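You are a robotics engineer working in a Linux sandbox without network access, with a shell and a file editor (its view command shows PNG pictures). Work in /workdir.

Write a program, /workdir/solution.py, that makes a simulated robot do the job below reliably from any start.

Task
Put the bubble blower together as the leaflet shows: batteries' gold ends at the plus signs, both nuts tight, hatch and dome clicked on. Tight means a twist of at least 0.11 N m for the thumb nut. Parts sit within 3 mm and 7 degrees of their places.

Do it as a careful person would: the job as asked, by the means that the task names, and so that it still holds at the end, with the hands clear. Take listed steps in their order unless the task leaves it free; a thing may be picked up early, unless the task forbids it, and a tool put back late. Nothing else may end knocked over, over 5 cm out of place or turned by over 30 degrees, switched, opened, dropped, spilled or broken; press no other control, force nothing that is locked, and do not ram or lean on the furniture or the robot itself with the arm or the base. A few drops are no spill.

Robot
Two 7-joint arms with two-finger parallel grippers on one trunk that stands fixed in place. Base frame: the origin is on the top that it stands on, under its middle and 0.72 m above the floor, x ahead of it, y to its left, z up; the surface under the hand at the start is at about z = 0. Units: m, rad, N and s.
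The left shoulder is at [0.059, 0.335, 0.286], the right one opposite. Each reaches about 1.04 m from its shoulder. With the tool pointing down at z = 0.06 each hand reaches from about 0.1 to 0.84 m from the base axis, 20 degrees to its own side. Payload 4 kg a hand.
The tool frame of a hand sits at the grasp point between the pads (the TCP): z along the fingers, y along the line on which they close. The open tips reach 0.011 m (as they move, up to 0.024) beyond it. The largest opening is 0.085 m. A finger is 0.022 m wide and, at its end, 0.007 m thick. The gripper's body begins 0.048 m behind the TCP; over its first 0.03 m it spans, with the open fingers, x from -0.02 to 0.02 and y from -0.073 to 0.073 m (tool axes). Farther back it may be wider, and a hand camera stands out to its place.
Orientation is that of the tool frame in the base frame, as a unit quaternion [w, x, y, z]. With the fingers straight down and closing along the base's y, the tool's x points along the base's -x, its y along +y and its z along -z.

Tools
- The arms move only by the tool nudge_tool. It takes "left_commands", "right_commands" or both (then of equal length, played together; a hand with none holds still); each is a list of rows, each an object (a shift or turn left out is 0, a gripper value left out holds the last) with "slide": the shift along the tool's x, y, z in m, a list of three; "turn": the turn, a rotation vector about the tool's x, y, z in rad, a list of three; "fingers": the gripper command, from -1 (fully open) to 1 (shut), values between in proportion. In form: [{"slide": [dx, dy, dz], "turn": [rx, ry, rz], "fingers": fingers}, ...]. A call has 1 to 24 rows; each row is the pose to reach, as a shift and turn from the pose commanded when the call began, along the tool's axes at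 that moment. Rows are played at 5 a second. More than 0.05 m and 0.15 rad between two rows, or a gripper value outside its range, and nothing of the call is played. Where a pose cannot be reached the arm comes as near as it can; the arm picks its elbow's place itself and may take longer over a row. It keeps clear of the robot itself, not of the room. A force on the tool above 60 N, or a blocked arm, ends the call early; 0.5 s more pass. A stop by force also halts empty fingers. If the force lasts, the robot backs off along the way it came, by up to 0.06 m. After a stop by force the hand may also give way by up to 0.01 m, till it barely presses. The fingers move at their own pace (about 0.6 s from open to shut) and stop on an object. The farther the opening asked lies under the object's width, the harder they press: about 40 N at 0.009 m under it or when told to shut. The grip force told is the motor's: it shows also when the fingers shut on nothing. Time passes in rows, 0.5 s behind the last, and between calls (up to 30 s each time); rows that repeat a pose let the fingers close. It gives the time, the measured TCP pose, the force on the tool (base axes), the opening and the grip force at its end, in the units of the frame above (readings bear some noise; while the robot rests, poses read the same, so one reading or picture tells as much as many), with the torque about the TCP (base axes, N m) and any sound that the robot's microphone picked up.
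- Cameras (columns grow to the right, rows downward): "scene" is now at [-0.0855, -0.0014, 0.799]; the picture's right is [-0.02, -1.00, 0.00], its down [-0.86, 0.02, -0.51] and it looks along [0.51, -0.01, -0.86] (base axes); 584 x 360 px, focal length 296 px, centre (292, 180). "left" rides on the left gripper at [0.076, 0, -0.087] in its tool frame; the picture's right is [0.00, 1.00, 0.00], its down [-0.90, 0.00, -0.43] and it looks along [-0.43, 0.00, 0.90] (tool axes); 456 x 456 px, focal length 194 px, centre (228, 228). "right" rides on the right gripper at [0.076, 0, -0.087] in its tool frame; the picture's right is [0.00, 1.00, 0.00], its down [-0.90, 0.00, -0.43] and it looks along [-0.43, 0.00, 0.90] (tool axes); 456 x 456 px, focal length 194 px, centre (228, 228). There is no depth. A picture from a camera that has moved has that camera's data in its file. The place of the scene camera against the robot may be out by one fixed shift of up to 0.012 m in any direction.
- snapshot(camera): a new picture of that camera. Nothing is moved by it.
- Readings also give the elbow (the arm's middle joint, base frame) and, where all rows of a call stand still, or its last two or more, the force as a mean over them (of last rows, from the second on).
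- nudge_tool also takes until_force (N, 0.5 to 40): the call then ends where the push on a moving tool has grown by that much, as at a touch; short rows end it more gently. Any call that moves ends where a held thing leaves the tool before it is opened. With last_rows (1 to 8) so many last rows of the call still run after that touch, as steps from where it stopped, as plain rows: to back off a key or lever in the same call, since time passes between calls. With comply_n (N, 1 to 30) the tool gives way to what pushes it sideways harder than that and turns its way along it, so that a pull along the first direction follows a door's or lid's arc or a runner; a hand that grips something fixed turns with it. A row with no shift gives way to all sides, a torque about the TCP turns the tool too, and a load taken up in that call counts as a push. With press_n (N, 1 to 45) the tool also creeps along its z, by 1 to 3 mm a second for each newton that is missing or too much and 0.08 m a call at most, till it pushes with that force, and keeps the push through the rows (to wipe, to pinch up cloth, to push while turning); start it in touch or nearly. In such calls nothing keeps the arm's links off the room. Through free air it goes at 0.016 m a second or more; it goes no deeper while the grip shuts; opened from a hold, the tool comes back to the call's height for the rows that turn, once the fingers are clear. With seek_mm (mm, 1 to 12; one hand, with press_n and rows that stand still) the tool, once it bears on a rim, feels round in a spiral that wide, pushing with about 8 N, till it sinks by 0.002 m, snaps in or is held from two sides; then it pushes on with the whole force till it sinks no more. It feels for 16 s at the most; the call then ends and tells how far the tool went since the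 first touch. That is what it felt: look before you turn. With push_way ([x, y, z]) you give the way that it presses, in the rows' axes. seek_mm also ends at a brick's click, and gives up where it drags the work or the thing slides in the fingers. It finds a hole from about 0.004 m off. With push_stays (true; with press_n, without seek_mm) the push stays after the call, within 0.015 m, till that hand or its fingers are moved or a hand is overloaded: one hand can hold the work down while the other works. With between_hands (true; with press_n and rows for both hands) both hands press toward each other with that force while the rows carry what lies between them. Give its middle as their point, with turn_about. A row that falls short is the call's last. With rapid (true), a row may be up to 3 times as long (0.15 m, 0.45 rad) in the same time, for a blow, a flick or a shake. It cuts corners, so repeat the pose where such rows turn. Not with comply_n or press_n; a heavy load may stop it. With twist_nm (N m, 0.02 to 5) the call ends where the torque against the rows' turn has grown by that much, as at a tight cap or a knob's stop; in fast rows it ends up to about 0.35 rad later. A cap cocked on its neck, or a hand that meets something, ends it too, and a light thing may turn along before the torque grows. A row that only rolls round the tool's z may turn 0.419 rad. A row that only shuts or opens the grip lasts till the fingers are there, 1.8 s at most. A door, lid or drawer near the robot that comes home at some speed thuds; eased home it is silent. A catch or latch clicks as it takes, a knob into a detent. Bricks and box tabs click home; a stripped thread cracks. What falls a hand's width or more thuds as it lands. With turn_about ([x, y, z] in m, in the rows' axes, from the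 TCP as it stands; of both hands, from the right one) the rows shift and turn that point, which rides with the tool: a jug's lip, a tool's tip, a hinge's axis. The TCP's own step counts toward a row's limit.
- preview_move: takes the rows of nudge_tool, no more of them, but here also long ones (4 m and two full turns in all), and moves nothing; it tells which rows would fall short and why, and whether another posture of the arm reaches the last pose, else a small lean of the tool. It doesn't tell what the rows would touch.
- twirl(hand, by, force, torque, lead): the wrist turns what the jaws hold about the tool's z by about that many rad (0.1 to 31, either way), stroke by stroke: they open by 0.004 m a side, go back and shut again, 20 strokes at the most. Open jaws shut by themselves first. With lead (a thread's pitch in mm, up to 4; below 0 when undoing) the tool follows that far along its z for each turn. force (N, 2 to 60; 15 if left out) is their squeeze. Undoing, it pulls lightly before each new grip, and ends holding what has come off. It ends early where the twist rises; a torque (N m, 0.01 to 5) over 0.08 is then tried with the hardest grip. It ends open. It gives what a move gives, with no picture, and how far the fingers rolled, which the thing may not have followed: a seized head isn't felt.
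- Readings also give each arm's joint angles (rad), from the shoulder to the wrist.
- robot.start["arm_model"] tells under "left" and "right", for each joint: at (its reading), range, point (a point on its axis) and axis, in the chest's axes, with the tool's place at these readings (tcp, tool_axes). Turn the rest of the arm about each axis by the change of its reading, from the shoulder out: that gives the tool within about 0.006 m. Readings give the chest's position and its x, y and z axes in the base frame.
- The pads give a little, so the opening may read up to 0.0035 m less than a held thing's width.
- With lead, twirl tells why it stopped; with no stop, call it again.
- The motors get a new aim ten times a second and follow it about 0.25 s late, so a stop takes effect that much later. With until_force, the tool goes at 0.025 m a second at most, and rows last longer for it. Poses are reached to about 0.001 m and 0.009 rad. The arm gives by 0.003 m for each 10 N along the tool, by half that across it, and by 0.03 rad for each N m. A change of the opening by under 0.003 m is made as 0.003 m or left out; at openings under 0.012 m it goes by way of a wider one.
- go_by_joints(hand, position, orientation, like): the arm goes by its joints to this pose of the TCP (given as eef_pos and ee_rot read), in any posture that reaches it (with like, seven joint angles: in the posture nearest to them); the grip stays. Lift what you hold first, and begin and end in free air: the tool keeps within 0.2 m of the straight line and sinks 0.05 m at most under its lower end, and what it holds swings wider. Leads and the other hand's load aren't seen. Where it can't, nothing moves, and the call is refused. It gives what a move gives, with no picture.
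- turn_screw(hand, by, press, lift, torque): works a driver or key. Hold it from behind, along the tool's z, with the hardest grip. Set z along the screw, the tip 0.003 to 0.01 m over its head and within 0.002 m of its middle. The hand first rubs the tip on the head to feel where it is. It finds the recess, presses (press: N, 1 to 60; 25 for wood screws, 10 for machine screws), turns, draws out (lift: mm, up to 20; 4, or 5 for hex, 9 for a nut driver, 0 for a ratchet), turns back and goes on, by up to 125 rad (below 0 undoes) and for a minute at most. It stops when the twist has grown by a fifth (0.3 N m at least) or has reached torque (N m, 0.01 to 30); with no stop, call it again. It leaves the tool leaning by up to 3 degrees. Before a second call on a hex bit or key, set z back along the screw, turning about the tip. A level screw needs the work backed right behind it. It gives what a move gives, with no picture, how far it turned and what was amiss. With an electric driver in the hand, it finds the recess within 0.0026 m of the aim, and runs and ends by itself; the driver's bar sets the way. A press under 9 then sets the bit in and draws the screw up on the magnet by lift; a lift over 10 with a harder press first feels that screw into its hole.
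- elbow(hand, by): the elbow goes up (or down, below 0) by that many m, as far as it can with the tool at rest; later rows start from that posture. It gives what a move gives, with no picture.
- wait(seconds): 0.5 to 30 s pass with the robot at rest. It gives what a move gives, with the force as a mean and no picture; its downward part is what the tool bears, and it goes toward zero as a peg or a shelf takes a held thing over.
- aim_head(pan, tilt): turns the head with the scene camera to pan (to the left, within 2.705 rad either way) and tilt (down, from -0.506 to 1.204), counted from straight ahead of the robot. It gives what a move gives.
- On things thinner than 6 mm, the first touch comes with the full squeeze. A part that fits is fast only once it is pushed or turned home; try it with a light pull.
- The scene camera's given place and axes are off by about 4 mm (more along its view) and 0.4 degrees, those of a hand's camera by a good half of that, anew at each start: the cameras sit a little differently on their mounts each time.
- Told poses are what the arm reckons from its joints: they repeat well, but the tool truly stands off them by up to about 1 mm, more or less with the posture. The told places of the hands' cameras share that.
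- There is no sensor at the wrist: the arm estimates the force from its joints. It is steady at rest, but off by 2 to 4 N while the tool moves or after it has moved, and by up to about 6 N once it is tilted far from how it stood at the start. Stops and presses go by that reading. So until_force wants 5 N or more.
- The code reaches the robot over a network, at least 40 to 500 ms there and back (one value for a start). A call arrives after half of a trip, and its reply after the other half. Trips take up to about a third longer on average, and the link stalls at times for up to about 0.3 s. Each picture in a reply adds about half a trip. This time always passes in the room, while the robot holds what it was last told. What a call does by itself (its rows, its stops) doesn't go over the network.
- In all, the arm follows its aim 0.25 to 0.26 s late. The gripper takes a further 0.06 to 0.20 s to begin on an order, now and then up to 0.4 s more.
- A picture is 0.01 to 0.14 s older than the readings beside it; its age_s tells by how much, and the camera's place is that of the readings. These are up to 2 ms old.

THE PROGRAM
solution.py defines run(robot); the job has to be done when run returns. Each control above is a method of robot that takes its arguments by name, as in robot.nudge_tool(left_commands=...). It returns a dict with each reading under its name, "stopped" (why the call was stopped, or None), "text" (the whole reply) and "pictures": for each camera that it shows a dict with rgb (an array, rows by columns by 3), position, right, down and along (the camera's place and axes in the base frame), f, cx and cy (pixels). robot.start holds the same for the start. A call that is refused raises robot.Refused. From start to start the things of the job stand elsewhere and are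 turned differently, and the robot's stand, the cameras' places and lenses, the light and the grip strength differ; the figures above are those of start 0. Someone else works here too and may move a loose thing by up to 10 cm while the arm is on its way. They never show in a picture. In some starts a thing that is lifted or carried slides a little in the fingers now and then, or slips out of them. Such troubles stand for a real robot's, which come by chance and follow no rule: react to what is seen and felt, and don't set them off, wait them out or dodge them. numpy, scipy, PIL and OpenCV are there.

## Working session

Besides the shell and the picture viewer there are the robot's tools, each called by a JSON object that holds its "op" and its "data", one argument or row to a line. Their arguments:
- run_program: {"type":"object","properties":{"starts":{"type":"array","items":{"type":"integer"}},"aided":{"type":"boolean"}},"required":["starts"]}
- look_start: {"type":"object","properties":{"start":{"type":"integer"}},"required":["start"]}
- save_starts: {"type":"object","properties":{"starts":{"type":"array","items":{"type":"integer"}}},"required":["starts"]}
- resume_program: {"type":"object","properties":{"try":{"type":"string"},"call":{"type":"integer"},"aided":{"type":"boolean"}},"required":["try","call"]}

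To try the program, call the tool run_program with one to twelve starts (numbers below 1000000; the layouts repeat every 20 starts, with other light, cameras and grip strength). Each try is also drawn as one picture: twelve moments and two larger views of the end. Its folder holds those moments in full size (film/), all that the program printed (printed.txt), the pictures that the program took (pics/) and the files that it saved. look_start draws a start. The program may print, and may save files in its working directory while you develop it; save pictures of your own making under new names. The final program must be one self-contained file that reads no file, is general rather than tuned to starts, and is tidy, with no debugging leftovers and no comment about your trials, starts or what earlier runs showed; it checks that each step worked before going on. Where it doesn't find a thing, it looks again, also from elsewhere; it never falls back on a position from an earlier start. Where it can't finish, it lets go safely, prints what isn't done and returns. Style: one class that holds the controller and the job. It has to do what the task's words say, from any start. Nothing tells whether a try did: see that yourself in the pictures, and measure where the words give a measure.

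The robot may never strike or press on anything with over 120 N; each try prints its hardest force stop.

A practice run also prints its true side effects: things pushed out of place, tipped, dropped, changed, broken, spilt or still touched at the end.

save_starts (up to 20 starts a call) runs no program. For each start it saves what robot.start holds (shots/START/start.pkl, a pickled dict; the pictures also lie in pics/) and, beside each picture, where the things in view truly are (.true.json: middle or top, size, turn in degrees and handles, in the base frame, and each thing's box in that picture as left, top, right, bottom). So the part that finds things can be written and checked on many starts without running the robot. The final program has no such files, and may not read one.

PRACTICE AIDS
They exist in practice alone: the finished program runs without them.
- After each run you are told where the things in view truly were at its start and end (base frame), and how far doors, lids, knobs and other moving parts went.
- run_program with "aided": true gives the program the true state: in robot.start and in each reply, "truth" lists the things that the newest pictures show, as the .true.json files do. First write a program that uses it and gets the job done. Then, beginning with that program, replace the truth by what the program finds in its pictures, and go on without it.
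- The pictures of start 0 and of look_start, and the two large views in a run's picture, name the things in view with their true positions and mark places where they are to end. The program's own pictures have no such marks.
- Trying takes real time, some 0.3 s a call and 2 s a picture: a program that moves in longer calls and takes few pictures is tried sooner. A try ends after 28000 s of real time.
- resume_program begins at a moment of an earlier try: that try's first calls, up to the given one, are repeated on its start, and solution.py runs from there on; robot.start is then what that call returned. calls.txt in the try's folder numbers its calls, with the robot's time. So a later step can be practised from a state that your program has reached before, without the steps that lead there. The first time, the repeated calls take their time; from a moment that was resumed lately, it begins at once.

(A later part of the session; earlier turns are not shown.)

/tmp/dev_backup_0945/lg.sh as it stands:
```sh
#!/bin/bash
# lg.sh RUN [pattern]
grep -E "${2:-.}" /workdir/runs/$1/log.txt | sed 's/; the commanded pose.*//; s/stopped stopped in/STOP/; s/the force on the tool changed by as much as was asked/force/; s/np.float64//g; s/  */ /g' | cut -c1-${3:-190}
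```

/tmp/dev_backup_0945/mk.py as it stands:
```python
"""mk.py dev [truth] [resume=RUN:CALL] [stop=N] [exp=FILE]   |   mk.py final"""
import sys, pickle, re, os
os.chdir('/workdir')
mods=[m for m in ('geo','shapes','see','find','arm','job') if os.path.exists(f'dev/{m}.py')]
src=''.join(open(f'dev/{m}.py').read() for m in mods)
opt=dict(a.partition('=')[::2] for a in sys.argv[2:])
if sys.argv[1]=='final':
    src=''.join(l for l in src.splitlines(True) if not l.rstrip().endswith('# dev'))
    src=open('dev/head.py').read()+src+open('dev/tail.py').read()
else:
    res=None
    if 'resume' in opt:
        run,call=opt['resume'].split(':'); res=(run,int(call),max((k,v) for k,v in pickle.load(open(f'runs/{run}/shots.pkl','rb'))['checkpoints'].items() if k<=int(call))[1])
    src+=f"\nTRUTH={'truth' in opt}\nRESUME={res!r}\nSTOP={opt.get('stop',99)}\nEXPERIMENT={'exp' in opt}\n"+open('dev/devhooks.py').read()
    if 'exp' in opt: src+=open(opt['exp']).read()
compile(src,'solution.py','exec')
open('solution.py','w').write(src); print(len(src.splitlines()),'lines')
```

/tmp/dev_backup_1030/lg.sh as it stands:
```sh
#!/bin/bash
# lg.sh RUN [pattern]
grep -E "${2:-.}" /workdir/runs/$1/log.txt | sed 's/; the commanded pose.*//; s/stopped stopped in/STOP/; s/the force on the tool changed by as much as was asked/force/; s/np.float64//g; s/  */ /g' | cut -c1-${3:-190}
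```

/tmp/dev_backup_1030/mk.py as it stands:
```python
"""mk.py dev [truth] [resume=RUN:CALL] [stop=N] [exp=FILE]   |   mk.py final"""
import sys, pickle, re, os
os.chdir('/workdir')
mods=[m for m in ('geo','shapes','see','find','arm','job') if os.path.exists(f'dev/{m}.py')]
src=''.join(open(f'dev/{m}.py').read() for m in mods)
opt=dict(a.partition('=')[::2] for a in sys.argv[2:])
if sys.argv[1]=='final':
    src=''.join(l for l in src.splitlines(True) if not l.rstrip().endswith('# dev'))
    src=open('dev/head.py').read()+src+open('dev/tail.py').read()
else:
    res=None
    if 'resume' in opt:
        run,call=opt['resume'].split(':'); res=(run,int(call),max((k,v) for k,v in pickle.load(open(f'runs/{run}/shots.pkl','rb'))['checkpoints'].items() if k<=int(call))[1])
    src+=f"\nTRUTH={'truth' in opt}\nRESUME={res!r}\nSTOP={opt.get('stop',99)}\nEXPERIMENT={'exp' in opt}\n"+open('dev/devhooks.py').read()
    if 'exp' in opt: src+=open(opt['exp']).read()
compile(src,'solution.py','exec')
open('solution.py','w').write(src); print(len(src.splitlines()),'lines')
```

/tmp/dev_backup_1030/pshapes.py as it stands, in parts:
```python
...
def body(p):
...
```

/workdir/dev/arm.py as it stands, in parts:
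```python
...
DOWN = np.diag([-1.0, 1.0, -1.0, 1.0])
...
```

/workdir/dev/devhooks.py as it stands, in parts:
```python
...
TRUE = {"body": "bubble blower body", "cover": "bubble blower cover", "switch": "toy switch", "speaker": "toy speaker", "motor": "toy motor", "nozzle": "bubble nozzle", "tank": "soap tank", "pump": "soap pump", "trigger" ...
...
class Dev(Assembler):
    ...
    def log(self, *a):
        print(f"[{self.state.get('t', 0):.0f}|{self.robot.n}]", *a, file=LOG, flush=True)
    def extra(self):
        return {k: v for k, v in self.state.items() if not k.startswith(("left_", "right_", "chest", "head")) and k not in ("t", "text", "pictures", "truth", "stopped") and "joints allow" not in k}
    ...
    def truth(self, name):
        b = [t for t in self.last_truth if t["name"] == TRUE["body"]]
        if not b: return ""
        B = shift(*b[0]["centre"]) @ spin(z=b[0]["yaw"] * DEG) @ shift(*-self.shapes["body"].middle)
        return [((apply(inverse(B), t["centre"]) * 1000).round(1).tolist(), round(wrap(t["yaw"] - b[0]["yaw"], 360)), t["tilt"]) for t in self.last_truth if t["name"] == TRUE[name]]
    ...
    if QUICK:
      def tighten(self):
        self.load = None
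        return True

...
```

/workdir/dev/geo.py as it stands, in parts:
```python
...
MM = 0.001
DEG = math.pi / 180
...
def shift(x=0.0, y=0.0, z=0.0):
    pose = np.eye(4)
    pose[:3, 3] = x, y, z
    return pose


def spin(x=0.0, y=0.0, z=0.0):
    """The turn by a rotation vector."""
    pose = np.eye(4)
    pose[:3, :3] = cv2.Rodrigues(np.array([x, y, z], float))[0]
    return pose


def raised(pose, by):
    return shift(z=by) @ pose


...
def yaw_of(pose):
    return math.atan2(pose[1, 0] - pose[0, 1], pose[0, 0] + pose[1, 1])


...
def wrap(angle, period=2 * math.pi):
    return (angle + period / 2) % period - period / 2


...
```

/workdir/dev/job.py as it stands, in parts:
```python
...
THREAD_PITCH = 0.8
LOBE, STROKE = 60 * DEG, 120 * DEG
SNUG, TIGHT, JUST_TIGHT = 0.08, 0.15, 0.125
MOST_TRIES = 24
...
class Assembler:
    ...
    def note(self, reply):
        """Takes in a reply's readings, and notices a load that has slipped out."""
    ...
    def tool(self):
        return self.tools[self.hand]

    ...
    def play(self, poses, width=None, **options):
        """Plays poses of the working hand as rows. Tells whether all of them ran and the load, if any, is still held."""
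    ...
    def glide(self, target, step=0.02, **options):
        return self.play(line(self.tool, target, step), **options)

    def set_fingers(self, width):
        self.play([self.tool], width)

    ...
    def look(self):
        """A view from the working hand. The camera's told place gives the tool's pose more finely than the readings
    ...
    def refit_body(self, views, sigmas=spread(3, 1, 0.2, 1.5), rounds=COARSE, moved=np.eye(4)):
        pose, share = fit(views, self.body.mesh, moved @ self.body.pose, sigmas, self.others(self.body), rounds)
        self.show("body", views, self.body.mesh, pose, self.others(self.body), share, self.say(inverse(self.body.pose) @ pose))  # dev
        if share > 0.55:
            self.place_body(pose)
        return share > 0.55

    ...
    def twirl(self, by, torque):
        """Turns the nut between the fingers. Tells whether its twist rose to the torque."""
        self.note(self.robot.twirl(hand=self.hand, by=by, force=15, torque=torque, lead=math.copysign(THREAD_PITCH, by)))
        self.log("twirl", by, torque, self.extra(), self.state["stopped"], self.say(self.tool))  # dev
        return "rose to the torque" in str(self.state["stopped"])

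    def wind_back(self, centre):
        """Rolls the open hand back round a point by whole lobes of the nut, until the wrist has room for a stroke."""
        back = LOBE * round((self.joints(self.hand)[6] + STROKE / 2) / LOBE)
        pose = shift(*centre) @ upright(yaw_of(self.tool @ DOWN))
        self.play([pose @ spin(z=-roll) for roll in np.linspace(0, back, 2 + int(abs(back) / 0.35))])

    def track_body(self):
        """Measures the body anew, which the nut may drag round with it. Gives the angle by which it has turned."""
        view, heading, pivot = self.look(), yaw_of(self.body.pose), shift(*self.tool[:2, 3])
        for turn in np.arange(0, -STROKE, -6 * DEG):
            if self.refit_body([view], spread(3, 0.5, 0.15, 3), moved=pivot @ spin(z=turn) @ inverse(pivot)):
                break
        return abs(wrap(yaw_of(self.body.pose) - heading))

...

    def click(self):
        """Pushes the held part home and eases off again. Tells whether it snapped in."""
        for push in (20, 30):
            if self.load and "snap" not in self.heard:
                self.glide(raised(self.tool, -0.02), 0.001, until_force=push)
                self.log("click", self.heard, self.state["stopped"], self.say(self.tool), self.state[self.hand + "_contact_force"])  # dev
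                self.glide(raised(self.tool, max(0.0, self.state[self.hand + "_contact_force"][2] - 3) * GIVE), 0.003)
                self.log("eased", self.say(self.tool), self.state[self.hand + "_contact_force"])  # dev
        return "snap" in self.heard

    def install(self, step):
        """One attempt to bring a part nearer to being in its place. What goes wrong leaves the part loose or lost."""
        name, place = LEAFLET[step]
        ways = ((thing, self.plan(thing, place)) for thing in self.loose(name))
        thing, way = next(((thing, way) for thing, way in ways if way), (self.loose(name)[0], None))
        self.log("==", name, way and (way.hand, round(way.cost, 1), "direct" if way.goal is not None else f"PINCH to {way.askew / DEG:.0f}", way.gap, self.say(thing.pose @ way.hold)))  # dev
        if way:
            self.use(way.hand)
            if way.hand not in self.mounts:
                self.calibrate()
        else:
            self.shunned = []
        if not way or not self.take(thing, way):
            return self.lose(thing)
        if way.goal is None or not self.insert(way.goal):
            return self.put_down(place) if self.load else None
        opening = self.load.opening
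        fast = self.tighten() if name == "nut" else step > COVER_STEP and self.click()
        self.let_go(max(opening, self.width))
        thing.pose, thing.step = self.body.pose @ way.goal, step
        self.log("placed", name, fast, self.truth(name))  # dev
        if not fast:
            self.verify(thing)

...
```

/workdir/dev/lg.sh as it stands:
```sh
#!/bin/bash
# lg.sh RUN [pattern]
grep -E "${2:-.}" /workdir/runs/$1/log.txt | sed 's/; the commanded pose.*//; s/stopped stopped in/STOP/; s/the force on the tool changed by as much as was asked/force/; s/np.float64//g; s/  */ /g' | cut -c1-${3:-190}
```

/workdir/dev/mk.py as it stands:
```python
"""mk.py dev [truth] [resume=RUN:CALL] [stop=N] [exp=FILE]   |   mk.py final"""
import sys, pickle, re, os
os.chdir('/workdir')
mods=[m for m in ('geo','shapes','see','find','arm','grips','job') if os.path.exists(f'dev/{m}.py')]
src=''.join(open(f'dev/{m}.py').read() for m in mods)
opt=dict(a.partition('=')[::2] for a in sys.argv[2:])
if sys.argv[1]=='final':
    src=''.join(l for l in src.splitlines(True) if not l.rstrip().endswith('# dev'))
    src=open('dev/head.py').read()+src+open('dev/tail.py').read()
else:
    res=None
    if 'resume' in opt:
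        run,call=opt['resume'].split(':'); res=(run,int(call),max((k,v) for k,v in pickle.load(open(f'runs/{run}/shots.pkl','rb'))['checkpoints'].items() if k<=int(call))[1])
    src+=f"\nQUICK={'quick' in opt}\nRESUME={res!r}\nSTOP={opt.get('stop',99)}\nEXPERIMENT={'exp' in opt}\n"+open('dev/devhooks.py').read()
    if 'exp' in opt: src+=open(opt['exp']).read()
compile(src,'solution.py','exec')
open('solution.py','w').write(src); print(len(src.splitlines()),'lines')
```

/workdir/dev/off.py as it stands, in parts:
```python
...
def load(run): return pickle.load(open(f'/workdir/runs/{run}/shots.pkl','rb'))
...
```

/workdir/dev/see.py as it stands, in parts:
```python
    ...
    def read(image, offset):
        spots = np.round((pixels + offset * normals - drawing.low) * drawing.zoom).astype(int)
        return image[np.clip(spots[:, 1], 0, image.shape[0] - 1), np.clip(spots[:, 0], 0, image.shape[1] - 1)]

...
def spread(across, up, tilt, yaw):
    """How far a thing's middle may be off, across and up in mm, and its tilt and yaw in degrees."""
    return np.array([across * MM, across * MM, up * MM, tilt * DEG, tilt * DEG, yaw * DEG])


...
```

```bash
cd /workdir && cat > /tmp/e_nut.py <<'EOF'

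def experiment(job):
    r=job.robot; job.hand='left'
    job.body.mesh=job.shapes['closed toy']; job.things=[job.body]
    job.body.pose=shift(0.5417,0.0975,0.0066)@spin(z=-76.2*DEG)
    job.note(r.wait(seconds=0.5))
    def rd(tag):
        s=job.state
        job.log(tag, 'yaw %.2f z %.1f'%(yaw_of(job.tool@DOWN)/DEG, job.tool[2,3]*1e3), 'F',s['left_contact_force'],'M',s['left_moment'],'w',s['left_width'], s['stopped'], s.get('heard'), job.extra())
    def tr():
        v=job.look(); job.refit_body([v], spread(3,0.5,0.15,3))
        job.log('   true', job.truth('nut')[0], [t['yaw'] for t in job.last_truth if t['name']==TRUE['body']])
    rd('open'); tr()
    for tw in (0.05,0.08,0.11,0.14,0.17,0.17,0.2,0.25,0.3,0.4,0.5):
        z=job.tool[2,3]
        job.set_fingers(0.0)
        job.play([job.tool]*3, press_n=6); rd('press')
        job.play([job.tool@spin(z=0.02*k) for k in range(1,25)], press_n=6, twist_nm=tw); rd(f'twist {tw}')
        job.glide(raised(job.tool, z-job.tool[2,3]), 0.002)
        job.set_fingers(0.035); tr()
    raise SystemExit
EOF
python dev/mk.py dev resume=028_start214:404 exp=/tmp/e_nut.py
```

```text
2110 lines
```

{"op": "resume_program", "data": {
  "try": "028_start214",
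  "call": 404,
  "aided": true
}}

```text
start 214: the program ran to its end; ended at 793 s after 68 calls; force stops 0; side effects: none; picture: runs/030_start214/film.png
truly, at the start (base frame, m): bubble blower body middle [0.544, 0.095, 0.029], turned -75.0 degrees; toy motor middle [0.526, -0.148, 0.014], turned -83.0 degrees; soap pump middle [0.372, 0.176, 0.014], turned 48.0 degrees; toy speaker middle [0.216, 0.021, 0.017], turned -59.0 degrees; soap tank middle [0.21, 0.204, 0.014], turned 101.0 degrees; toy trigger middle [0.113, 0.092, 0.019], turned -52.0 degrees; large gear middle [0.186, 0.083, 0.015], turned -154.0 degrees; small gear middle [0.272, 0.072, 0.015], turned -163.0 degrees; bubble blower cover middle [0.848, 0.137, 0.026], turned 152.0 degrees; fan wheel middle [0.33, 0.004, 0.015], turned 177.0 degrees; bubble nozzle middle [0.272, -0.173, 0.02], turned 180.0 degrees; battery middle [0.84, -0.086, 0.013], turned 180.0 degrees; toy switch middle [0.117, 0.14, 0.019], turned -11.0 degrees; battery middle [0.755, -0.086, 0.013], turned 180.0 degrees; thumb nut middle [0.297, -0.084, 0.014], turned 39.0 degrees; thumb nut middle [0.216, -0.099, 0.014], turned -35.0 degrees
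truly, at the end (base frame, m): bubble blower body middle [0.528, 0.13, 0.03], turned -95.0 degrees; toy trigger middle [0.533, 0.167, 0.021], turned -95.0 degrees; bubble blower cover middle [0.529, 0.141, 0.042], turned -95.0 degrees; bubble nozzle middle [0.565, 0.021, 0.031], turned -94.0 degrees; battery middle [0.488, 0.201, 0.021], turned -5.0 degrees; battery middle [0.49, 0.227, 0.02], turned 176.0 degrees; thumb nut middle [0.601, 0.225, 0.046], turned 29.0 degrees; thumb nut middle [0.216, -0.099, 0.014], turned -35.0 degrees; battery hatch middle [0.143, -0.04, 0.016], turned -84.0 degrees; gold dome middle [0.659, -0.151, 0.014], turned 2.0 degrees; work board middle [0.52, -0.03, 0.004], turned 180.0 degrees; bubble blower leaflet middle [0.52, -0.305, 0.133], turned 180.0 degrees
halted sim 793 wall 365 cpu 2
```

```bash
cd /workdir; dev/lg.sh 030_start214 . 230 | grep -v "offset\|stopped"
```

```text
[712|405] open yaw -103.24 z 71.9 F [1.1, 0.7, 0.0] M [0.0, 0.33, 0.09] w 0.0393 None None {}
[712|406] body closed toy #0/1 [541.3 97.1 6.8] yaw -76.3 tilt 0.1 0.64 [ 0.3 -0.5 0.2] yaw -0.1 tilt 0.1
[712|406] true ([-101.2, 65.2, 44.0], 152, 0) [-76.0]
[715|408] press yaw -103.32 z 69.4 F [-0.1, 1.3, 3.2] M [0.05, 0.46, 0.22] w 0.0267 None None {}
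[717|409] STOP row 7 (left hand): the torque grew by the amount asked
[719|412] body closed toy #1/1 [541.2 101.4 6.9] yaw -77.4 tilt 0.1 0.64 [-4.2 1. 0.1] yaw -1.0 tilt 0.1
[719|412] true ([-100.9, 65.1, 44.0], 148, 0) [-77.0]
[722|414] press yaw -108.71 z 69.7 F [-2.1, 2.0, 2.9] M [0.1, 0.0, 0.19] w 0.0267 None None {}
[722|415] STOP row 2 (left hand): the torque grew by the amount asked
[724|418] body closed toy #2/1 [542.1 102.8 6.9] yaw -77.1 tilt 0.1 0.65 [-1.2 1.1 -0. ] yaw 0.3 tilt 0.0
[724|418] true ([-101.9, 65.4, 44.0], 148, 0) [-77.0]
[727|420] press yaw -108.64 z 70.3 F [-1.2, 2.4, 4.0] M [-0.16, 0.31, 0.19] w 0.0267 None None {}
[728|421] STOP row 3 (left hand): the torque grew by the amount asked
[730|424] body closed toy #3/1 [543.1 104.4 6.9] yaw -77.1 tilt 0.1 0.67 [-1.3 1.3 -0. ] yaw -0.0 tilt 0.0
[730|424] true ([-100.9, 65.1, 44.0], 147, 0) [-77.0]
[733|426] press yaw -109.95 z 70.6 F [0.1, 1.8, 4.9] M [-0.19, 0.36, 0.29] w 0.0267 None None {}
[735|427] STOP row 6 (left hand): the torque grew by the amount asked
[737|430] body closed toy #4/1 [545.2 105.8 6.9] yaw -76.4 tilt 0.2 0.65 [-0.9 2.4 0. ] yaw 0.7 tilt 0.1
[737|430] true ([-100.2, 64.9, 44.0], 143, 0) [-76.0]
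[740|432] press yaw -113.67 z 69.7 F [-1.2, 2.4, 3.6] M [-0.21, 0.25, 0.23] w 0.0267 None None {}
[742|433] STOP row 5 (left hand): the torque grew by the amount asked
[744|436] body closed toy #5/1 [546.4 107.7 6.6] yaw -76.9 tilt 0.2 0.62 [-1.5 1.7 -0.3] yaw -0.5 tilt 0.0
[744|436] true ([-101.2, 65.2, 44.0], 139, 0) [-76.0]
[747|438] press yaw -118.82 z 71.1 F [1.1, 3.2, 3.3] M [-0.32, 0.36, 0.22] w 0.0267 None None {}
[748|439] STOP row 4 (left hand): the torque grew by the amount asked
[750|442] body closed toy #6/1 [547.7 108.7 6.6] yaw -76.5 tilt 0.2 0.62 [-0.7 1.5 -0.1] yaw 0.3 tilt 0.0
[750|442] true ([-101.2, 65.2, 44.0], 139, 0) [-76.0]
[753|444] press yaw -120.51 z 71.3 F [-1.2, 3.1, 5.0] M [-0.16, 0.14, 0.24] w 0.0267 None None {}
[755|445] STOP row 7 (left hand): the torque grew by the amount asked
[758|448] body closed toy #7/1 [547. 110.3 6.4] yaw -77.5 tilt 0.3 0.62 [-1.7 -0.4 -0.1] yaw -1.0 tilt 0.0
[758|448] true ([-100.9, 65.1, 44.0], 136, 0) [-77.0]
[761|450] press yaw -127.02 z 70.7 F [-2.0, 3.4, 4.2] M [-0.1, 0.07, 0.12] w 0.0267 None None {}
[763|451] STOP row 7 (left hand): the torque grew by the amount asked
[766|454] body closed toy #8/1 [546.7 112.1 6.3] yaw -79.4 tilt 0.3 0.61 [-1.8 0.2 -0.1] yaw -1.9 tilt 0.0
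[766|454] true ([-100.4, 65.2, 44.0], 136, 0) [-79.0]
[768|456] press yaw -133.08 z 70.9 F [0.2, 2.3, 3.4] M [-0.27, 0.14, 0.17] w 0.0265 None None {}
[770|457] STOP row 6 (left hand): the torque grew by the amount asked
[773|460] body closed toy #9/1 [547.6 114.5 6.1] yaw -80.3 tilt 0.3 0.63 [-2.2 1.3 -0.2] yaw -0.9 tilt 0.0
[773|460] true ([-101.3, 64.4, 44.0], 134, 0) [-80.0]
[776|462] press yaw -138.53 z 70.8 F [-1.6, 2.7, 3.5] M [-0.26, 0.03, 0.05] w 0.0265 None None {}
[779|463] STOP row 9 (left hand): the torque grew by the amount asked
[781|466] body closed toy #10/1 [544. 118.8 5.3] yaw -84.3 tilt 0.1 0.53 [-4.8 -2.8 -0.9] yaw -3.9 tilt 0.2
[781|466] true ([-101.9, 63.9, 38.0], 133, 3) [-84.0]
[784|468] press yaw -146.03 z 74.6 F [-0.8, 1.0, 5.2] M [-0.14, 0.48, 0.15] w 0.026 None None {}
[791|469] STOP row 20 (left hand): the torque grew by the amount asked
[793|472] body closed toy #11/1 [548.2 115.8 7.3] yaw -79.6 tilt 0.3 0.24 [-1.1 0.8 1.2] yaw 0.7 tilt 0.1
[793|472] true ([-102.0, 64.4, 39.0], 124, 3) [-95.0]
```

```bash
cd /workdir && cat > /tmp/e_nut.py <<'EOF'

def experiment(job):
    r=job.robot; job.hand='left'
    job.body.mesh=job.shapes['closed toy']; job.things=[job.body]
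    job.body.pose=shift(0.5417,0.0975,0.0066)@spin(z=-76.2*DEG)
    job.note(r.wait(seconds=0.5))
    def rd(tag):
        s=job.state
        job.log(tag, 'yaw %.2f z %.1f'%(yaw_of(job.tool@DOWN)/DEG, job.tool[2,3]*1e3), 'F',s['left_contact_force'],'M',s['left_moment'],'w',s['left_width'], s['stopped'], s.get('heard'), job.extra())
    def tr():
        v=job.look(); job.refit_body([v], spread(3,0.5,0.15,3))
        job.log('   true', job.truth('nut')[0], [t['yaw'] for t in job.last_truth if t['name']==TRUE['body']])
    rd('open'); tr()
    home=job.tool.copy()
    job.glide(raised(home,0.05))
    for tw in (0.01,0.02,0.04):
        job.note(r.twirl(hand='left',by=0.8,force=15,torque=tw,lead=0.8)); rd(f'air twirl {tw}')
        job.glide(raised(home,0.05))
    for tw in (0.02,0.04,0.08):
        job.play([job.tool@spin(z=0.02*k) for k in range(1,25)], twist_nm=tw); rd(f'air twist {tw}')
        job.glide(raised(home,0.05))
    job.set_fingers(0.04); job.glide(home); tr()
    job.note(r.twirl(hand='left',by=-0.8,force=15,torque=0.2,lead=-0.8)); rd('undo')
    job.set_fingers(0.036); tr()
    for tw in (0.03,0.05,0.08,0.1,0.12,0.15,0.15,0.18,0.22):
        job.note(r.twirl(hand='left',by=0.8 if tw<0.09 else 0.4,force=15,torque=tw,lead=0.8)); rd(f'twirl {tw}')
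        tr()
    raise SystemExit
EOF
python dev/mk.py dev resume=028_start214:404 exp=/tmp/e_nut.py
```

```text
2117 lines
```

{"op": "resume_program", "data": {
  "try": "028_start214",
  "call": 404,
  "aided": true
}}

```text
start 214: the program ran to its end; ended at 844 s after 39 calls; force stops 0; side effects: none; picture: runs/031_start214/film.png
truly, at the start (base frame, m): bubble blower body middle [0.544, 0.095, 0.029], turned -75.0 degrees; toy motor middle [0.526, -0.148, 0.014], turned -83.0 degrees; soap pump middle [0.372, 0.176, 0.014], turned 48.0 degrees; toy speaker middle [0.216, 0.021, 0.017], turned -59.0 degrees; soap tank middle [0.21, 0.204, 0.014], turned 101.0 degrees; toy trigger middle [0.113, 0.092, 0.019], turned -52.0 degrees; large gear middle [0.186, 0.083, 0.015], turned -154.0 degrees; small gear middle [0.272, 0.072, 0.015], turned -163.0 degrees; bubble blower cover middle [0.848, 0.137, 0.026], turned 152.0 degrees; fan wheel middle [0.33, 0.004, 0.015], turned 177.0 degrees; bubble nozzle middle [0.272, -0.173, 0.02], turned 180.0 degrees; battery middle [0.84, -0.086, 0.013], turned 180.0 degrees; toy switch middle [0.117, 0.14, 0.019], turned -11.0 degrees; battery middle [0.755, -0.086, 0.013], turned 180.0 degrees; thumb nut middle [0.297, -0.084, 0.014], turned 39.0 degrees; thumb nut middle [0.216, -0.099, 0.014], turned -35.0 degrees
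truly, at the end (base frame, m): bubble blower body middle [0.477, 0.16, 0.028], turned -122.0 degrees; toy trigger middle [0.498, 0.191, 0.021], turned -121.0 degrees; bubble blower cover middle [0.483, 0.169, 0.041], turned -122.0 degrees; bubble nozzle middle [0.458, 0.045, 0.028], turned -122.0 degrees; battery middle [0.474, 0.242, 0.021], turned -33.0 degrees; battery middle [0.487, 0.264, 0.02], turned 147.0 degrees; thumb nut middle [0.585, 0.211, 0.048], turned 12.0 degrees; thumb nut middle [0.216, -0.099, 0.014], turned -35.0 degrees; battery hatch middle [0.143, -0.04, 0.016], turned -84.0 degrees; gold dome middle [0.659, -0.151, 0.014], turned 2.0 degrees; work board middle [0.52, -0.03, 0.004], turned 180.0 degrees; bubble blower leaflet middle [0.52, -0.305, 0.133], turned 180.0 degrees
halted sim 844 wall 388 cpu 1
```

```bash
cd /workdir; dev/lg.sh 031_start214 . 230 | grep -v "offset\|stopped" | sed "s/'fingers rolled'/r/; s/'strokes'/s/; s/the twist at the wrist //; s/body closed toy/B/"
```

```text
[712|405] open yaw -103.24 z 71.9 F [1.1, 0.8, 0.0] M [0.05, 0.33, 0.09] w 0.0393 None None {}
[712|406] B #0/1 [541.3 97.1 6.8] yaw -76.3 tilt 0.1 0.64 [ 0.3 -0.5 0.2] yaw -0.1 tilt 0.1
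[712|406] true ([-101.2, 65.2, 44.0], 152, 0) [-76.0]
[716|408] air twirl 0.01 yaw -103.24 z 121.7 F [1.6, 0.9, 0.4] M [-0.16, 0.32, 0.16] w 0.0 the jaws are shut, and hold nothing None {r: 0.0, s: 0}
[719|410] air twirl 0.02 yaw -103.24 z 121.7 F [1.7, 0.8, 0.4] M [-0.14, 0.32, 0.16] w 0.0 the jaws are shut, and hold nothing None {r: 0.0, s: 0}
[722|412] air twirl 0.04 yaw -103.24 z 121.9 F [2.3, 1.3, 0.5] M [-0.21, 0.6, 0.24] w 0.0 the jaws are shut, and hold nothing None {r: 0.0, s: 0}
[724|414] STOP row 3 (left hand): the torque grew by the amount asked
[726|416] STOP row 3 (left hand): the torque grew by the amount asked
[728|418] STOP row 5 (left hand): the torque grew by the amount asked
[731|422] B #1/1 [541.2 97.2 6.8] yaw -76.3 tilt 0.1 0.64 [-0.1 -0. 0. ] yaw 0.1 tilt 0.1
[731|422] true ([-101.2, 65.2, 44.0], 152, 0) [-76.0]
[737|423] undo yaw -57.23 z 72.4 F [0.8, -0.6, -1.4] M [0.06, 0.22, 0.17] w 0.0408 None None {r: -0.803, s: 1}
[738|425] B #2/1 [541.4 96.7 6.4] yaw -76.5 tilt 0.2 0.72 [ 0.5 0. -0.4] yaw -0.2 tilt 0.0
[738|425] true ([-101.0, 66.1, 45.0], -162, 0) [-76.0]
[753|426] twirl 0.03 yaw -65.66 z 72.3 F [0.6, 0.7, -0.2] M [-0.24, 0.28, 0.11] w 0.0405 rose to the torque asked for None {r: 0.506, s: 2}
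[753|427] B #3/1 [541. 96.5 6.4] yaw -76.3 tilt 0.2 0.72 [ 0.1 -0.4 -0. ] yaw 0.1 tilt 0.0
[753|427] true ([-101.2, 65.2, 45.0], 161, 0) [-76.0]
[764|428] twirl 0.05 yaw -66.43 z 72.5 F [1.0, 0.3, 0.5] M [0.0, 0.26, 0.19] w 0.0393 rose to the torque asked for None {r: 0.035, s: 2}
[764|429] B #4/1 [541.2 96.4 6.3] yaw -76.2 tilt 0.3 0.72 [ 0.1 0.2 -0.2] yaw 0.1 tilt 0.1
[764|429] true ([-101.2, 65.2, 45.0], 159, 0) [-76.0]
[776|430] twirl 0.08 yaw -71.04 z 72.4 F [2.1, 0.6, -1.2] M [-0.14, 0.5, 0.18] w 0.0393 rose to the torque asked for None {r: 0.035, s: 2}
[776|431] B #5/1 [541.2 96.6 6.4] yaw -76.1 tilt 0.3 0.71 [-0.1 0. 0.1] yaw 0.0 tilt 0.1
[776|431] true ([-101.2, 65.2, 44.0], 153, 0) [-76.0]
[788|432] twirl 0.1 yaw -74.40 z 72.3 F [2.1, 0.4, 0.5] M [-0.25, 0.52, 0.16] w 0.0395 rose to the torque asked for None {r: 0.035, s: 2}
[788|433] B #6/1 [541.4 96.7 6.4] yaw -76.0 tilt 0.4 0.72 [-0. 0.2 0. ] yaw 0.2 tilt 0.1
[788|433] true ([-101.5, 64.2, 44.0], 149, 0) [-76.0]
[800|434] twirl 0.12 yaw -77.41 z 72.3 F [0.2, 1.2, -0.1] M [-0.14, 0.23, -0.08] w 0.0395 rose to the torque asked for None {r: 0.017, s: 2}
[800|435] B #7/1 [541.5 96.4 6.4] yaw -75.9 tilt 0.4 0.72 [ 0.2 -0. -0. ] yaw 0.0 tilt 0.1
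[800|435] true ([-101.5, 64.2, 44.0], 145, 0) [-76.0]
[812|436] twirl 0.15 yaw -80.18 z 72.2 F [1.2, 0.9, 0.3] M [-0.11, 0.35, 0.18] w 0.0395 rose to the torque asked for None {r: 0.017, s: 2}
[812|437] B #8/1 [545.9 95.1 6.7] yaw -74.6 tilt 0.4 0.45 [2.4 4. 0.3] yaw 1.3 tilt 0.1
[812|437] true ([-100.8, 65.0, 44.0], 137, 0) [-72.0]
[823|438] twirl 0.15 yaw -80.18 z 72.4 F [0.2, 0.0, 0.2] M [-0.19, 0.34, 0.11] w 0.0405 rose to the torque asked for None {r: 0.017, s: 2}
[823|439] B #9/1 [546.3 94.5 6.8] yaw -74.3 tilt 0.4 0.49 [3. 4.3 0.4] yaw 1.6 tilt 0.1
[823|439] true ([-100.8, 65.0, 44.0], 137, 0) [-72.0]
[837|440] twirl 0.18 yaw -110.68 z 72.3 F [1.4, 0.9, -0.4] M [-0.14, 0.6, 0.03] w 0.0405 None None {r: 0.401, s: 2}
[837|441] B #10/1 [540.9 97.1 6.5] yaw -75.9 tilt 0.4 0.22 [-0.8 -0.4 0.1] yaw 0.1 tilt 0.0
[837|441] true ([-101.7, 64.5, 40.0], 135, 3) [-100.0]
[844|442] twirl 0.22 yaw -133.69 z 73.4 F [1.1, -0.1, -0.5] M [-0.06, 0.5, 0.43] w 0.0393 None None {r: 0.401, s: 1}
[844|443] B #11/1 [540.3 97.5 6.2] yaw -77.4 tilt 0.4 0.23 [-1.3 -0.8 -0.2] yaw -1.5 tilt 0.0
[844|443] true ([-101.5, 64.6, 43.0], 134, 2) [-122.0]
```

```bash
cd /workdir && python - <<'EOF'
s=open('dev/job.py').read()
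old=s[s.index('    def tighten(self):'):s.index('    def click(self):')]
new='''    def run_down(self):
        """Turns the held nut stroke by stroke until it is snug. Tells whether it took the thread."""
        self.load, start, turns = None, self.tool[:3, 3], 0.0
        for _ in range(42):
            risen = self.twirl(STROKE, SNUG)
            turns += self.state["fingers rolled"] / (2 * math.pi)
            self.wind_back(start - [0, 0, min(turns * THREAD_PITCH * MM, self.shapes["nut"].proud)])
            if self.track_body() > 15 * DEG or risen:
                if turns > 3:
                    return True
                self.twirl(-2 * math.pi * (turns + 0.5), TIGHT)
                break
        return False

    def tighten(self):
        """Tightens the snug nut by short turns, as far as the toy's hold on the mat allows."""
        torque = TIGHT
        for _ in range(4):
            risen, dragged = self.twirl(0.3, torque), self.track_body() > 4 * DEG
            if risen:
                return True
            if dragged and torque == JUST_TIGHT:
                break
            torque = JUST_TIGHT if dragged else torque
        raise RuntimeError("the nut does not get tight")

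'''
s=s.replace(old,new).replace("0.08, 0.15, 0.125","0.08, 0.14, 0.12")
s=s.replace('fast = self.tighten() if name == "nut" else','fast = self.run_down() and self.tighten() if name == "nut" else')
open('dev/job.py','w').write(s)
s=open('dev/devhooks.py').read()
s=s.replace('''      def tighten(self):
        self.load = None
        return True''','''      def run_down(self):
        self.load = None
        return True
      tighten = run_down''')
open('dev/devhooks.py','w').write(s)
EOF
cat > /tmp/b2.py <<'EOF'
exec(open('/workdir/dev/off.py').read())
import glob
for run in sorted(glob.glob('/workdir/runs/02[0-6]_*')):
    try: D=load(os.path.basename(run))
    except Exception as e: continue
    last=None
    for n,s in enumerate(D['shots']):
        for t in s['truth'] or []:
            if 'leaflet' in t['name']:
                c=(tuple(t['centre']),t['yaw'])
                if last and c!=last[0]: print(run,last,'->',c,n,s['call'])
                last=(c,n,s['call'])
    print(run,last)
EOF
python /tmp/b2.py
```

```text
/workdir/runs/020_start20 None
/workdir/runs/021_start20 (((0.52, -0.305, 0.133), 180.0), 10, 327)
/workdir/runs/022_start20 (((0.52, -0.305, 0.133), 180.0), 11, 345)
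/workdir/runs/023_start100 None
/workdir/runs/023_start101 None
/workdir/runs/023_start104 None
/workdir/runs/023_start107 None
/workdir/runs/023_start109 None
/workdir/runs/023_start111 None
/workdir/runs/023_start112 None
/workdir/runs/023_start114 None
/workdir/runs/023_start118 None
/workdir/runs/023_start119 None
/workdir/runs/024_start101 None
/workdir/runs/025_start104 None
/workdir/runs/025_start107 None
/workdir/runs/025_start109 None
/workdir/runs/025_start111 None
/workdir/runs/026_start201 None
/workdir/runs/026_start203 None
/workdir/runs/026_start207 None
/workdir/runs/026_start214 None
/workdir/runs/026_start218 None
/workdir/runs/026_start219 None
```

```bash
cd /workdir && ls shots | head -50 | tr '\n' ' '; python - <<'EOF'
import json,glob
for f in sorted(glob.glob('shots/*/pics/*.true.json')):
    d=json.load(open(f))
    L=d if isinstance(d,list) else d.get('things',d)
    for t in L:
        if 'leaflet' in t['name']: print(f,t['centre'],t.get('yaw'),t.get('size'))
EOF
dev/lg.sh 026_start219 "." 170 | grep -v offset | head -70
```

```text
0 1 10 11 12 13 14 15 16 17 18 19 2 3 4 5 6 7 8 9 [29|22] find body ('[519.1 69.4 5.3] yaw -74.7 tilt 0.2', 0.72)
[29|22] found cover #5/4 [835.5 106.5 6. ] yaw 45.0 tilt 0.0 0.76 4725 [] None err [ 2.4 0.3 -0.2] true tilt 0 yaw 45.0
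[46|30] mount right 4 [-0.5 -1.2 -3.4] yaw -0.0 tilt 0.1 0.74
[46|30] cal body #13/4 [516.7 69.1 7.1] yaw -74.8 tilt 0.0
[46|30] body body #5/2 [516.7 68.7 7.6] yaw -74.7 tilt 0.1 0.74 [ 0.4 -0. 0.5] yaw 0.0 tilt 0.1
[46|30] confirm cover #3/2 [832.1 106. 6.4] yaw 45.0 tilt 0.5 0.78 0.9004802 [-2.8 2. 0.4] yaw -0.0 tilt 0.5
[46|30] found hatch #8/2 [119.8 -69.5 6. ] yaw 67.7 tilt 0.0 0.73 900 [(801, 179), (801, 179)] None None
[46|30] found fan #9/2 [318.1 70.9 6.1] yaw 118.1 tilt 0.0 0.68 379 [(175, 180), (155, 180)] None err [-1.9 -1.1 -0.4] true tilt 0 yaw 94.0
[46|30] found nozzle #7/4 [248.6 -4.1 6. ] yaw -50.6 tilt 1.3 0.78 356 [(253, 89), (252, 90)] None err [-1.7 -1.7 -0.2] true tilt 0 yaw -51.0
[46|30] found tank #7/1 [179.6 203.2 0. ] yaw 110.3 tilt 0.0 0.76 229 [(214, 1), (166, 179)] None err [-2.4 -0.8 -0.8] true tilt 0 yaw -71.0
[46|30] found dome #9/4 [ 585.4 -110.1 6.1] yaw 59.8 tilt 0.0 0.67 194 [(152, 180), (148, 180)] None None
[46|30] found large gear #8/2 [188.5 5.7 6.1] yaw 95.4 tilt 0.0 0.72 186 [(79, 134), (60, 135)] None err [-1.5 -1.3 -0.4] true tilt 0 yaw 155.0
[46|30] found nut #8/2 [ 259. -173.6 6.1] yaw -43.1 tilt 0.0 0.76 185 [(166, 0), (161, 180)] None err [-1. -1.6 -0.6] true tilt 0 yaw 75.0
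[46|30] found nut #7/3 [ 302.1 -116.3 6.1] yaw 41.5 tilt 0.0 0.8 175 [(153, 180), (153, 180)] None err [-0.9 -1.3 -0.6] true tilt 0 yaw -142.0
[46|30] found switch #8/2 [108.4 28.7 6. ] yaw 94.3 tilt 0.0 0.77 174 [(162, 180), (162, 180)] None err [-1.6 -1.3 -0.9] true tilt 0 yaw -86.0
[46|30] found battery #0/4 [753.9 -86.8 5.9] yaw 179.8 tilt 0.0 0.75 141 [(50, 0), (46, 0)] None err [-1.1 -0.8 -0.1] true tilt 9 yaw 180.0
[46|30] found battery #4/4 [839.7 -86.6 5.9] yaw 179.5 tilt 0.0 0.74 125 [(49, 0), (42, 0)] None err [-0.3 -0.6 -0.1] true tilt 9 yaw 180.0
[46|30] found pump #7/3 [339.1 204.1 0. ] yaw -157.4 tilt 0.0 0.78 125 [(83, 180), (83, 180)] None err [-1.9 -0.9 -0.7] true tilt 0 yaw 23.0
[46|30] found small gear #8/2 [183.4 96.7 6.1] yaw 155.1 tilt 0.0 0.73 120 [(62, 115), (61, 180)] None err [-1.6 -1.3 -0.4] true tilt 0 yaw 155.0
[46|30] found trigger #8/2 [117.4 90.5 6.1] yaw -144.5 tilt 0.1 0.8 202 [(126, 0), (122, 159)] None err [-2. -1.4 -0.5] true tilt 0 yaw -144.0
[46|30] found speaker #7/3 [254.1 192.3 0. ] yaw -74.9 tilt 0.0 0.77 152 [(75, 179), (75, 179)] None err [-1.9 -0.7 -0.6] true tilt 0 yaw 102.0
[46|30] found motor #6/3 [357.7 -55.7 6. ] yaw 77.4 tilt 0.0 0.76 130 [(100, 90), (94, 90)] None err [-1.2 -0.8 -0.4] true tilt 0 yaw 78.0
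[46|30] CHECKPOINT 0 switch cpu 51
[46|30] == switch ('right', 3.3, 'direct', 0.014, '[108.4 28.7 42.5] yaw -175.7 tilt 0.0')
[46|30] elbow [ 1.43 0.67 0.69 1.7 -0.44 0.75 -0.23] True
[84|33] look switch #14/1 [108.8 28.5 6. ] yaw 94.0 tilt 0.1 0.8
[87|36] near switch #15/2 [108.8 29.1 5.8] yaw 93.7 tilt 0.2 0.78
[88|38] held switch #16/1 [108.5 29.1 5.8] yaw 93.7 tilt 0.2 0.65
[88|38] width 0.012 0.012 24.5 in hand [-0.8 -0.1 0. ] yaw 0.1 tilt 0.2
[94|41] load switch #17/1 [496.7 129.3 62. ] yaw 105.6 tilt 0.5 0.69 0.32
[94|41] body body #17/1 [516.9 69.2 7.8] yaw -74.3 tilt 0.2 0.73 [-0.5 0.3 0.2] yaw 0.4 tilt 0.1
[96|43] load switch #18/1 [526.1 137.8 23.4] yaw 105.1 tilt 0.1 0.61 0.19
[96|43] body body #18/2 [516.8 69. 7.7] yaw -74.6 tilt 0.3 0.68 [ 0.1 -0.1 -0.1] yaw -0.3 tilt 0.2
[98|44] STOP row 5 (right hand): force
[98|44] insert [0. 0.] tool [-0.28 -0.53 -5.74] [0.3, 1.1, 1.8]
[99|46] load switch #19/1 [526. 137.9 23.9] yaw 105.3 tilt 0.6 0.6 0.08
[99|46] body body #19/1 [516.7 69.3 7.7] yaw -74.8 tilt 0.2 0.68 [-0.3 -0. -0. ] yaw -0.3 tilt 0.0
[101|47] STOP row 5 (right hand): force
[101|47] insert [0. 0.] tool [ 0.17 -0.42 -5.79] [-1.1, -0.1, 2.4]
[102|49] load switch #20/1 [526.2 137.8 24.4] yaw 105.1 tilt 0.1 0.6 0.05
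[102|49] body body #20/1 [516.7 69. 7.7] yaw -74.9 tilt 0.2 0.69 [ 0.2 -0. 0. ] yaw -0.1 tilt 0.0
[104|50] STOP row 5 (right hand): force
[104|50] insert [0.0006 0. ] tool [-0.3 -0.39 -6.12] [-0.7, 0.3, 2.6]
[105|52] load switch #21/1 [526.3 137. 23.8] yaw 105.4 tilt 0.6 0.66 0.36
[105|52] body body #21/1 [516.6 69. 7.6] yaw -74.9 tilt 0.2 0.68 [ 0. -0.1 -0.1] yaw 0.0 tilt 0.0
[107|53] STOP row 5 (right hand): force
[107|53] insert [-0.0006 0. ] tool [-0.16 0.1 -5.44] [1.1, 0.7, 0.7]
[108|55] load switch #22/1 [526.9 137.8 24. ] yaw 104.4 tilt 0.6 0.62 0.41
[108|55] body body #22/1 [517. 69.3 7.7] yaw -74.9 tilt 0.2 0.71 [-0.2 0.5 0.1] yaw 0.0 tilt 0.0
[110|56] insert [0. 0.0006] tool [-0.84 -0.12 -0.05] [-0.7, 1.2, 1.9]
[113|58] placed switch False [([-63.8, 28.2, 31.0], 0, 1)]
[114|61] body body #24/2 [517.2 69.3 7.7] yaw -74.9 tilt 0.2 0.72 [ 0. 0.2 -0. ] yaw -0.0 tilt 0.1
[114|61] verified switch 0 [([-64.1, 27.3, 17.0], 1, 0)]
[114|61] CHECKPOINT 1 speaker cpu 57
[114|61] == speaker ('right', 2.6, 'direct', 0.014, '[254.1 192.3 37.7] yaw 165.1 tilt 0.0')
[118|63] look speaker #25/1 [253.9 192.8 -0.5] yaw -75.0 tilt 0.4 0.84
[120|66] near speaker #26/2 [253.8 192.9 -0.3] yaw -75.1 tilt 0.5 0.82
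[122|68] held speaker #27/1 [254.1 193.7 -0.3] yaw -75.1 tilt 0.5 0.8
[122|68] width 0.024 0.024 23.6 in hand [ 0.1 -0.1 -0.5] yaw 0.1 tilt 0.3
[126|71] load speaker #28/1 [498.1 191. 63.8] yaw -104.8 tilt 0.4 0.84 0.04
[126|71] body body #28/1 [517.6 69.1 7.6] yaw -74.9 tilt 0.1 0.76 [ 0.3 0.3 -0.1] yaw 0.0 tilt 0.2
[129|73] load speaker #29/1 [519.1 169.3 22.5] yaw -104.8 tilt 0.4 0.68 0.04
[129|73] body body #29/2 [517.5 69.1 7.5] yaw -74.9 tilt 0.1 0.73 [-0. -0. -0.1] yaw -0.0 tilt 0.1
[130|74] insert [0. 0.] tool [ 0.29 -0.02 0.15] [-0.6, 0.7, 2.4]
[133|76] placed speaker False [([-94.9, 28.3, 27.0], 147, 1)]
[135|79] body body #31/2 [518.1 69.1 7.7] yaw -75.3 tilt 0.2 0.71 [0.2 0.5 0.2] yaw -0.4 tilt 0.2
[135|79] confirm speaker #31/2 [520.8 168.7 11.4] yaw -105.6 tilt 0.6 0.78 0.62011445 [0.3 0. 0.6] yaw -0.3 tilt 0.4
[135|79] verified speaker 1 [([-95.6, 29.5, 15.0], 147, 0)]
[135|79] CHECKPOINT 2 motor cpu 58
[135|79] == motor ('right', 3.3, 'direct', 0.014, '[357.9 -54.7 37.8] yaw -102.6 tilt 0.0')
```

View /workdir/runs/026_start219/film.png

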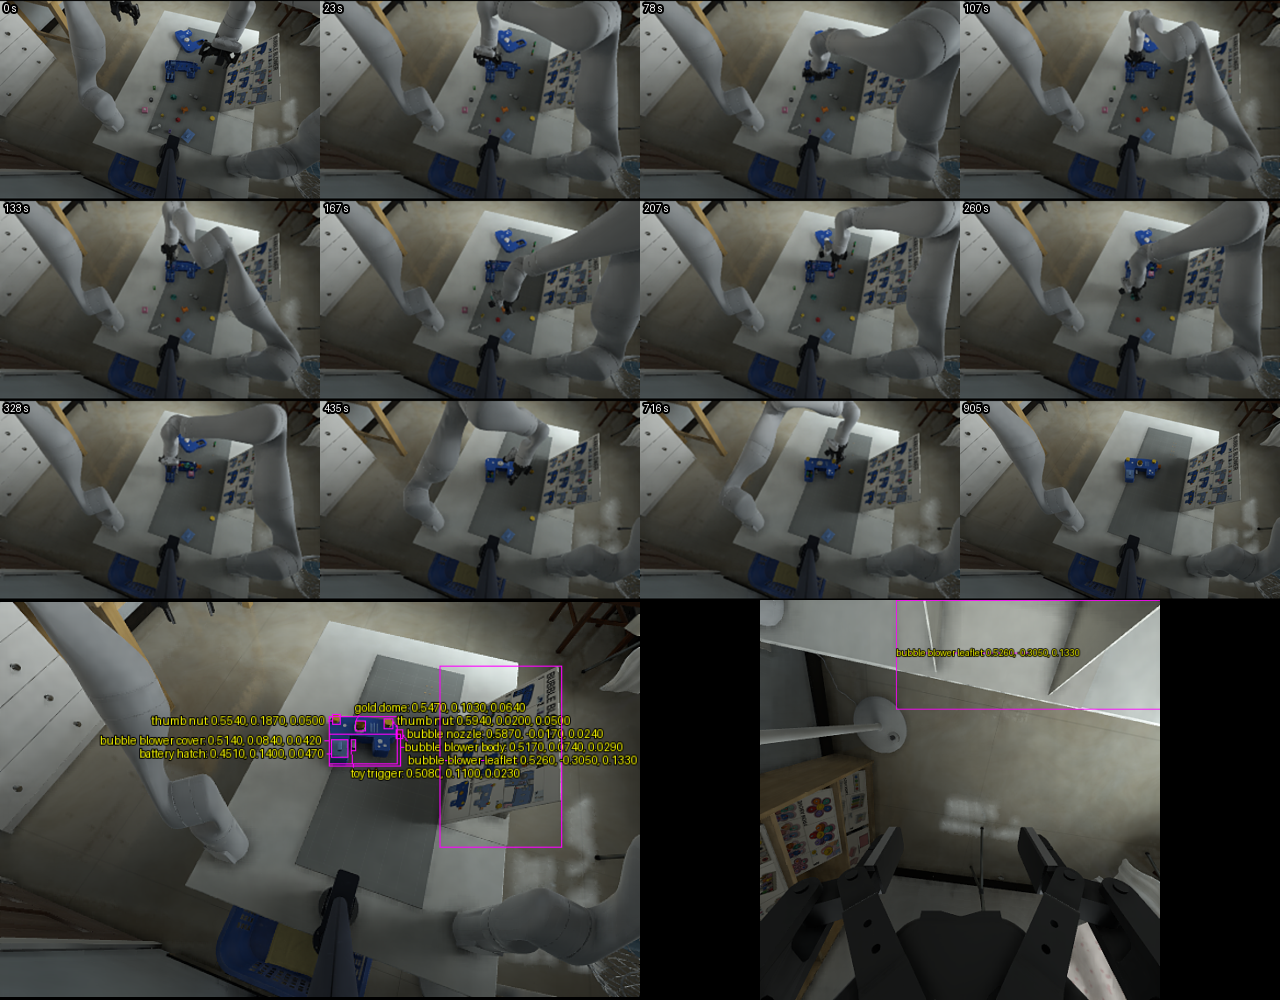

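```bash
cd /workdir && ls runs/026_start219/film; python - <<'EOF'
import cv2,glob,numpy as np
for st in (219,218,203):
    fs=sorted(glob.glob(f'runs/026_start{st}/film/*.png'))
    ims=[cv2.imread(f,0) for f in fs]
    ims=[i for i in ims if i.shape==ims[0].shape]
    h,w=ims[0].shape
    out=[]
    for im in ims:
        a=ims[-1][int(.25*h):int(.55*h),int(.77*w):int(.87*w)].astype(np.float32); b=im[int(.25*h):int(.55*h),int(.77*w):int(.87*w)].astype(np.float32)
        (dx,dy),r=cv2.phaseCorrelate(a,b,cv2.createHanningWindow(a.shape[::-1],cv2.CV_32F)); out.append((round(dx,1),round(dy,1),round(r,2)))
    print(st,ims[0].shape,out)
EOF
grep -l leaflet shots/*/pics/*.true.json start0/pics/*.json 2>/dev/null | head; grep -h -o '"name": "[^"]*leaflet"[^}]*' shots/19/pics/*.json | head -3
```

```text
00_0s.png
01_23s.png
02_78s.png
03_107s.png
04_133s.png
05_167s.png
06_207s.png
07_260s.png
08_328s.png
09_435s.png
10_716s.png
11_905s.png
219 (400, 640) [(-0.0, -0.1, 1.0), (-0.2, 0.2, 0.46), (0.1, 0.1, 0.6), (0.3, -0.2, 0.77), (0.1, -0.1, 0.91), (0.1, -0.0, 1.03), (0.1, 0.0, 1.07), (-0.2, 0.0, 0.67), (-0.1, 0.2, 0.3), (0.1, -0.0, 1.14), (0.1, -0.0, 1.14), (-0.0, -0.0, 1.0)]
218 (400, 640) [(-0.1, 0.3, 0.47), (0.1, 0.6, 0.42), (0.1, 0.7, 0.42), (-0.2, 0.1, 0.46), (-8.0, 64.9, 0.03), (0.3, -0.1, 0.4), (0.3, 0.2, 0.43), (-0.3, -0.0, 0.45), (-0.1, -0.0, 0.5), (0.2, 0.2, 0.93), (0.4, 0.6, 0.89), (0.0, 0.0, 1.0)]
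203 (400, 640) [(-0.1, -0.1, 0.73), (-0.0, -0.1, 0.99), (0.1, -0.0, 1.15), (-0.0, 0.0, 1.03), (0.0, -0.0, 1.11), (-1.7, -18.3, 0.14), (-0.0, -0.0, 1.13), (0.6, -0.9, 0.23), (0.6, -0.1, 0.59), (0.0, -0.0, 1.14), (0.1, -0.0, 1.16), (0.0, 0.0, 1.0)]
```

```bash
cd /workdir && cat > /tmp/b2.py <<'EOF'
exec(open('/workdir/dev/off.py').read())
import glob
for run in ['028_start214']+[os.path.basename(r) for r in sorted(glob.glob('/workdir/runs/02[3-6]_*'))]:
    try: D=load(run)
    except Exception as e: continue
    last=None; out=[]
    for n,s in enumerate(D['shots']):
        T={t['name']:t for t in s['truth'] or []}
        if 'toy trigger' in T and 'bubble blower body' in T and abs(T['toy trigger']['centre'][2]-0.023)<0.002:
            c=round(wrap(T['toy trigger']['yaw']-T['bubble blower body']['yaw'],360))
            if last is None or abs(c-last)>1: out.append((s['call'],c)); last=c
    print(run,out)
EOF
python /tmp/b2.py;  dev/lg.sh 026_start203 "CHECKPOINT" | tr '\n' ';'
```

```text
028_start214 [(339, 0), (476, -5)]
023_start100 []
023_start101 []
023_start104 []
023_start107 []
023_start109 []
023_start111 []
023_start112 []
023_start114 []
023_start118 []
023_start119 []
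024_start101 []
025_start104 [(243, 0)]
025_start107 []
025_start109 [(183, 0)]
025_start111 [(232, 1)]
026_start201 []
026_start203 [(203, 1), (350, 3), (373, 5)]
026_start207 [(276, 1)]
026_start214 [(207, 0)]
026_start218 [(182, 0)]
026_start219 [(171, 0), (319, 2)]
[40|30] CHECKPOINT 0 switch cpu 51;[98|52] CHECKPOINT 1 speaker cpu 58;[121|73] CHECKPOINT 2 motor cpu 60;[142|92] CHECKPOINT 3 nozzle cpu 61;[146|94] CHECKPOINT 3 nozzle cpu 61;[156|103] CHECKPOINT 3 nozzle cpu 63;[180|122] CHECKPOINT 4 tank cpu 64;[202|140] CHECKPOINT 5 pump cpu 65;[224|158] CHECKPOINT 6 trigger cpu 66;[233|159] CHECKPOINT 6 trigger cpu 81;[247|164] CHECKPOINT 6 trigger cpu 84;[277|176] CHECKPOINT 6 trigger cpu 93;[294|187] CHECKPOINT 6 trigger cpu 97;[323|206] CHECKPOINT 7 fan cpu 99;[345|224] CHECKPOINT 8 small gear cpu 101;[364|242] CHECKPOINT 9 large gear cpu 102;[381|260] CHECKPOINT 10 battery cpu 103;[410|279] CHECKPOINT 11 battery cpu 105;[440|298] CHECKPOINT 12 cover cpu 106;[450|306] CHECKPOINT 12 cover cpu 108;[504|335] CHECKPOINT 13 nut cpu 113;[708|358] CHECKPOINT 14 nut cpu 116;[922|381] CHECKPOINT 15 dome cpu 117;[944|398] CHECKPOINT 16 hatch cpu 118;
```

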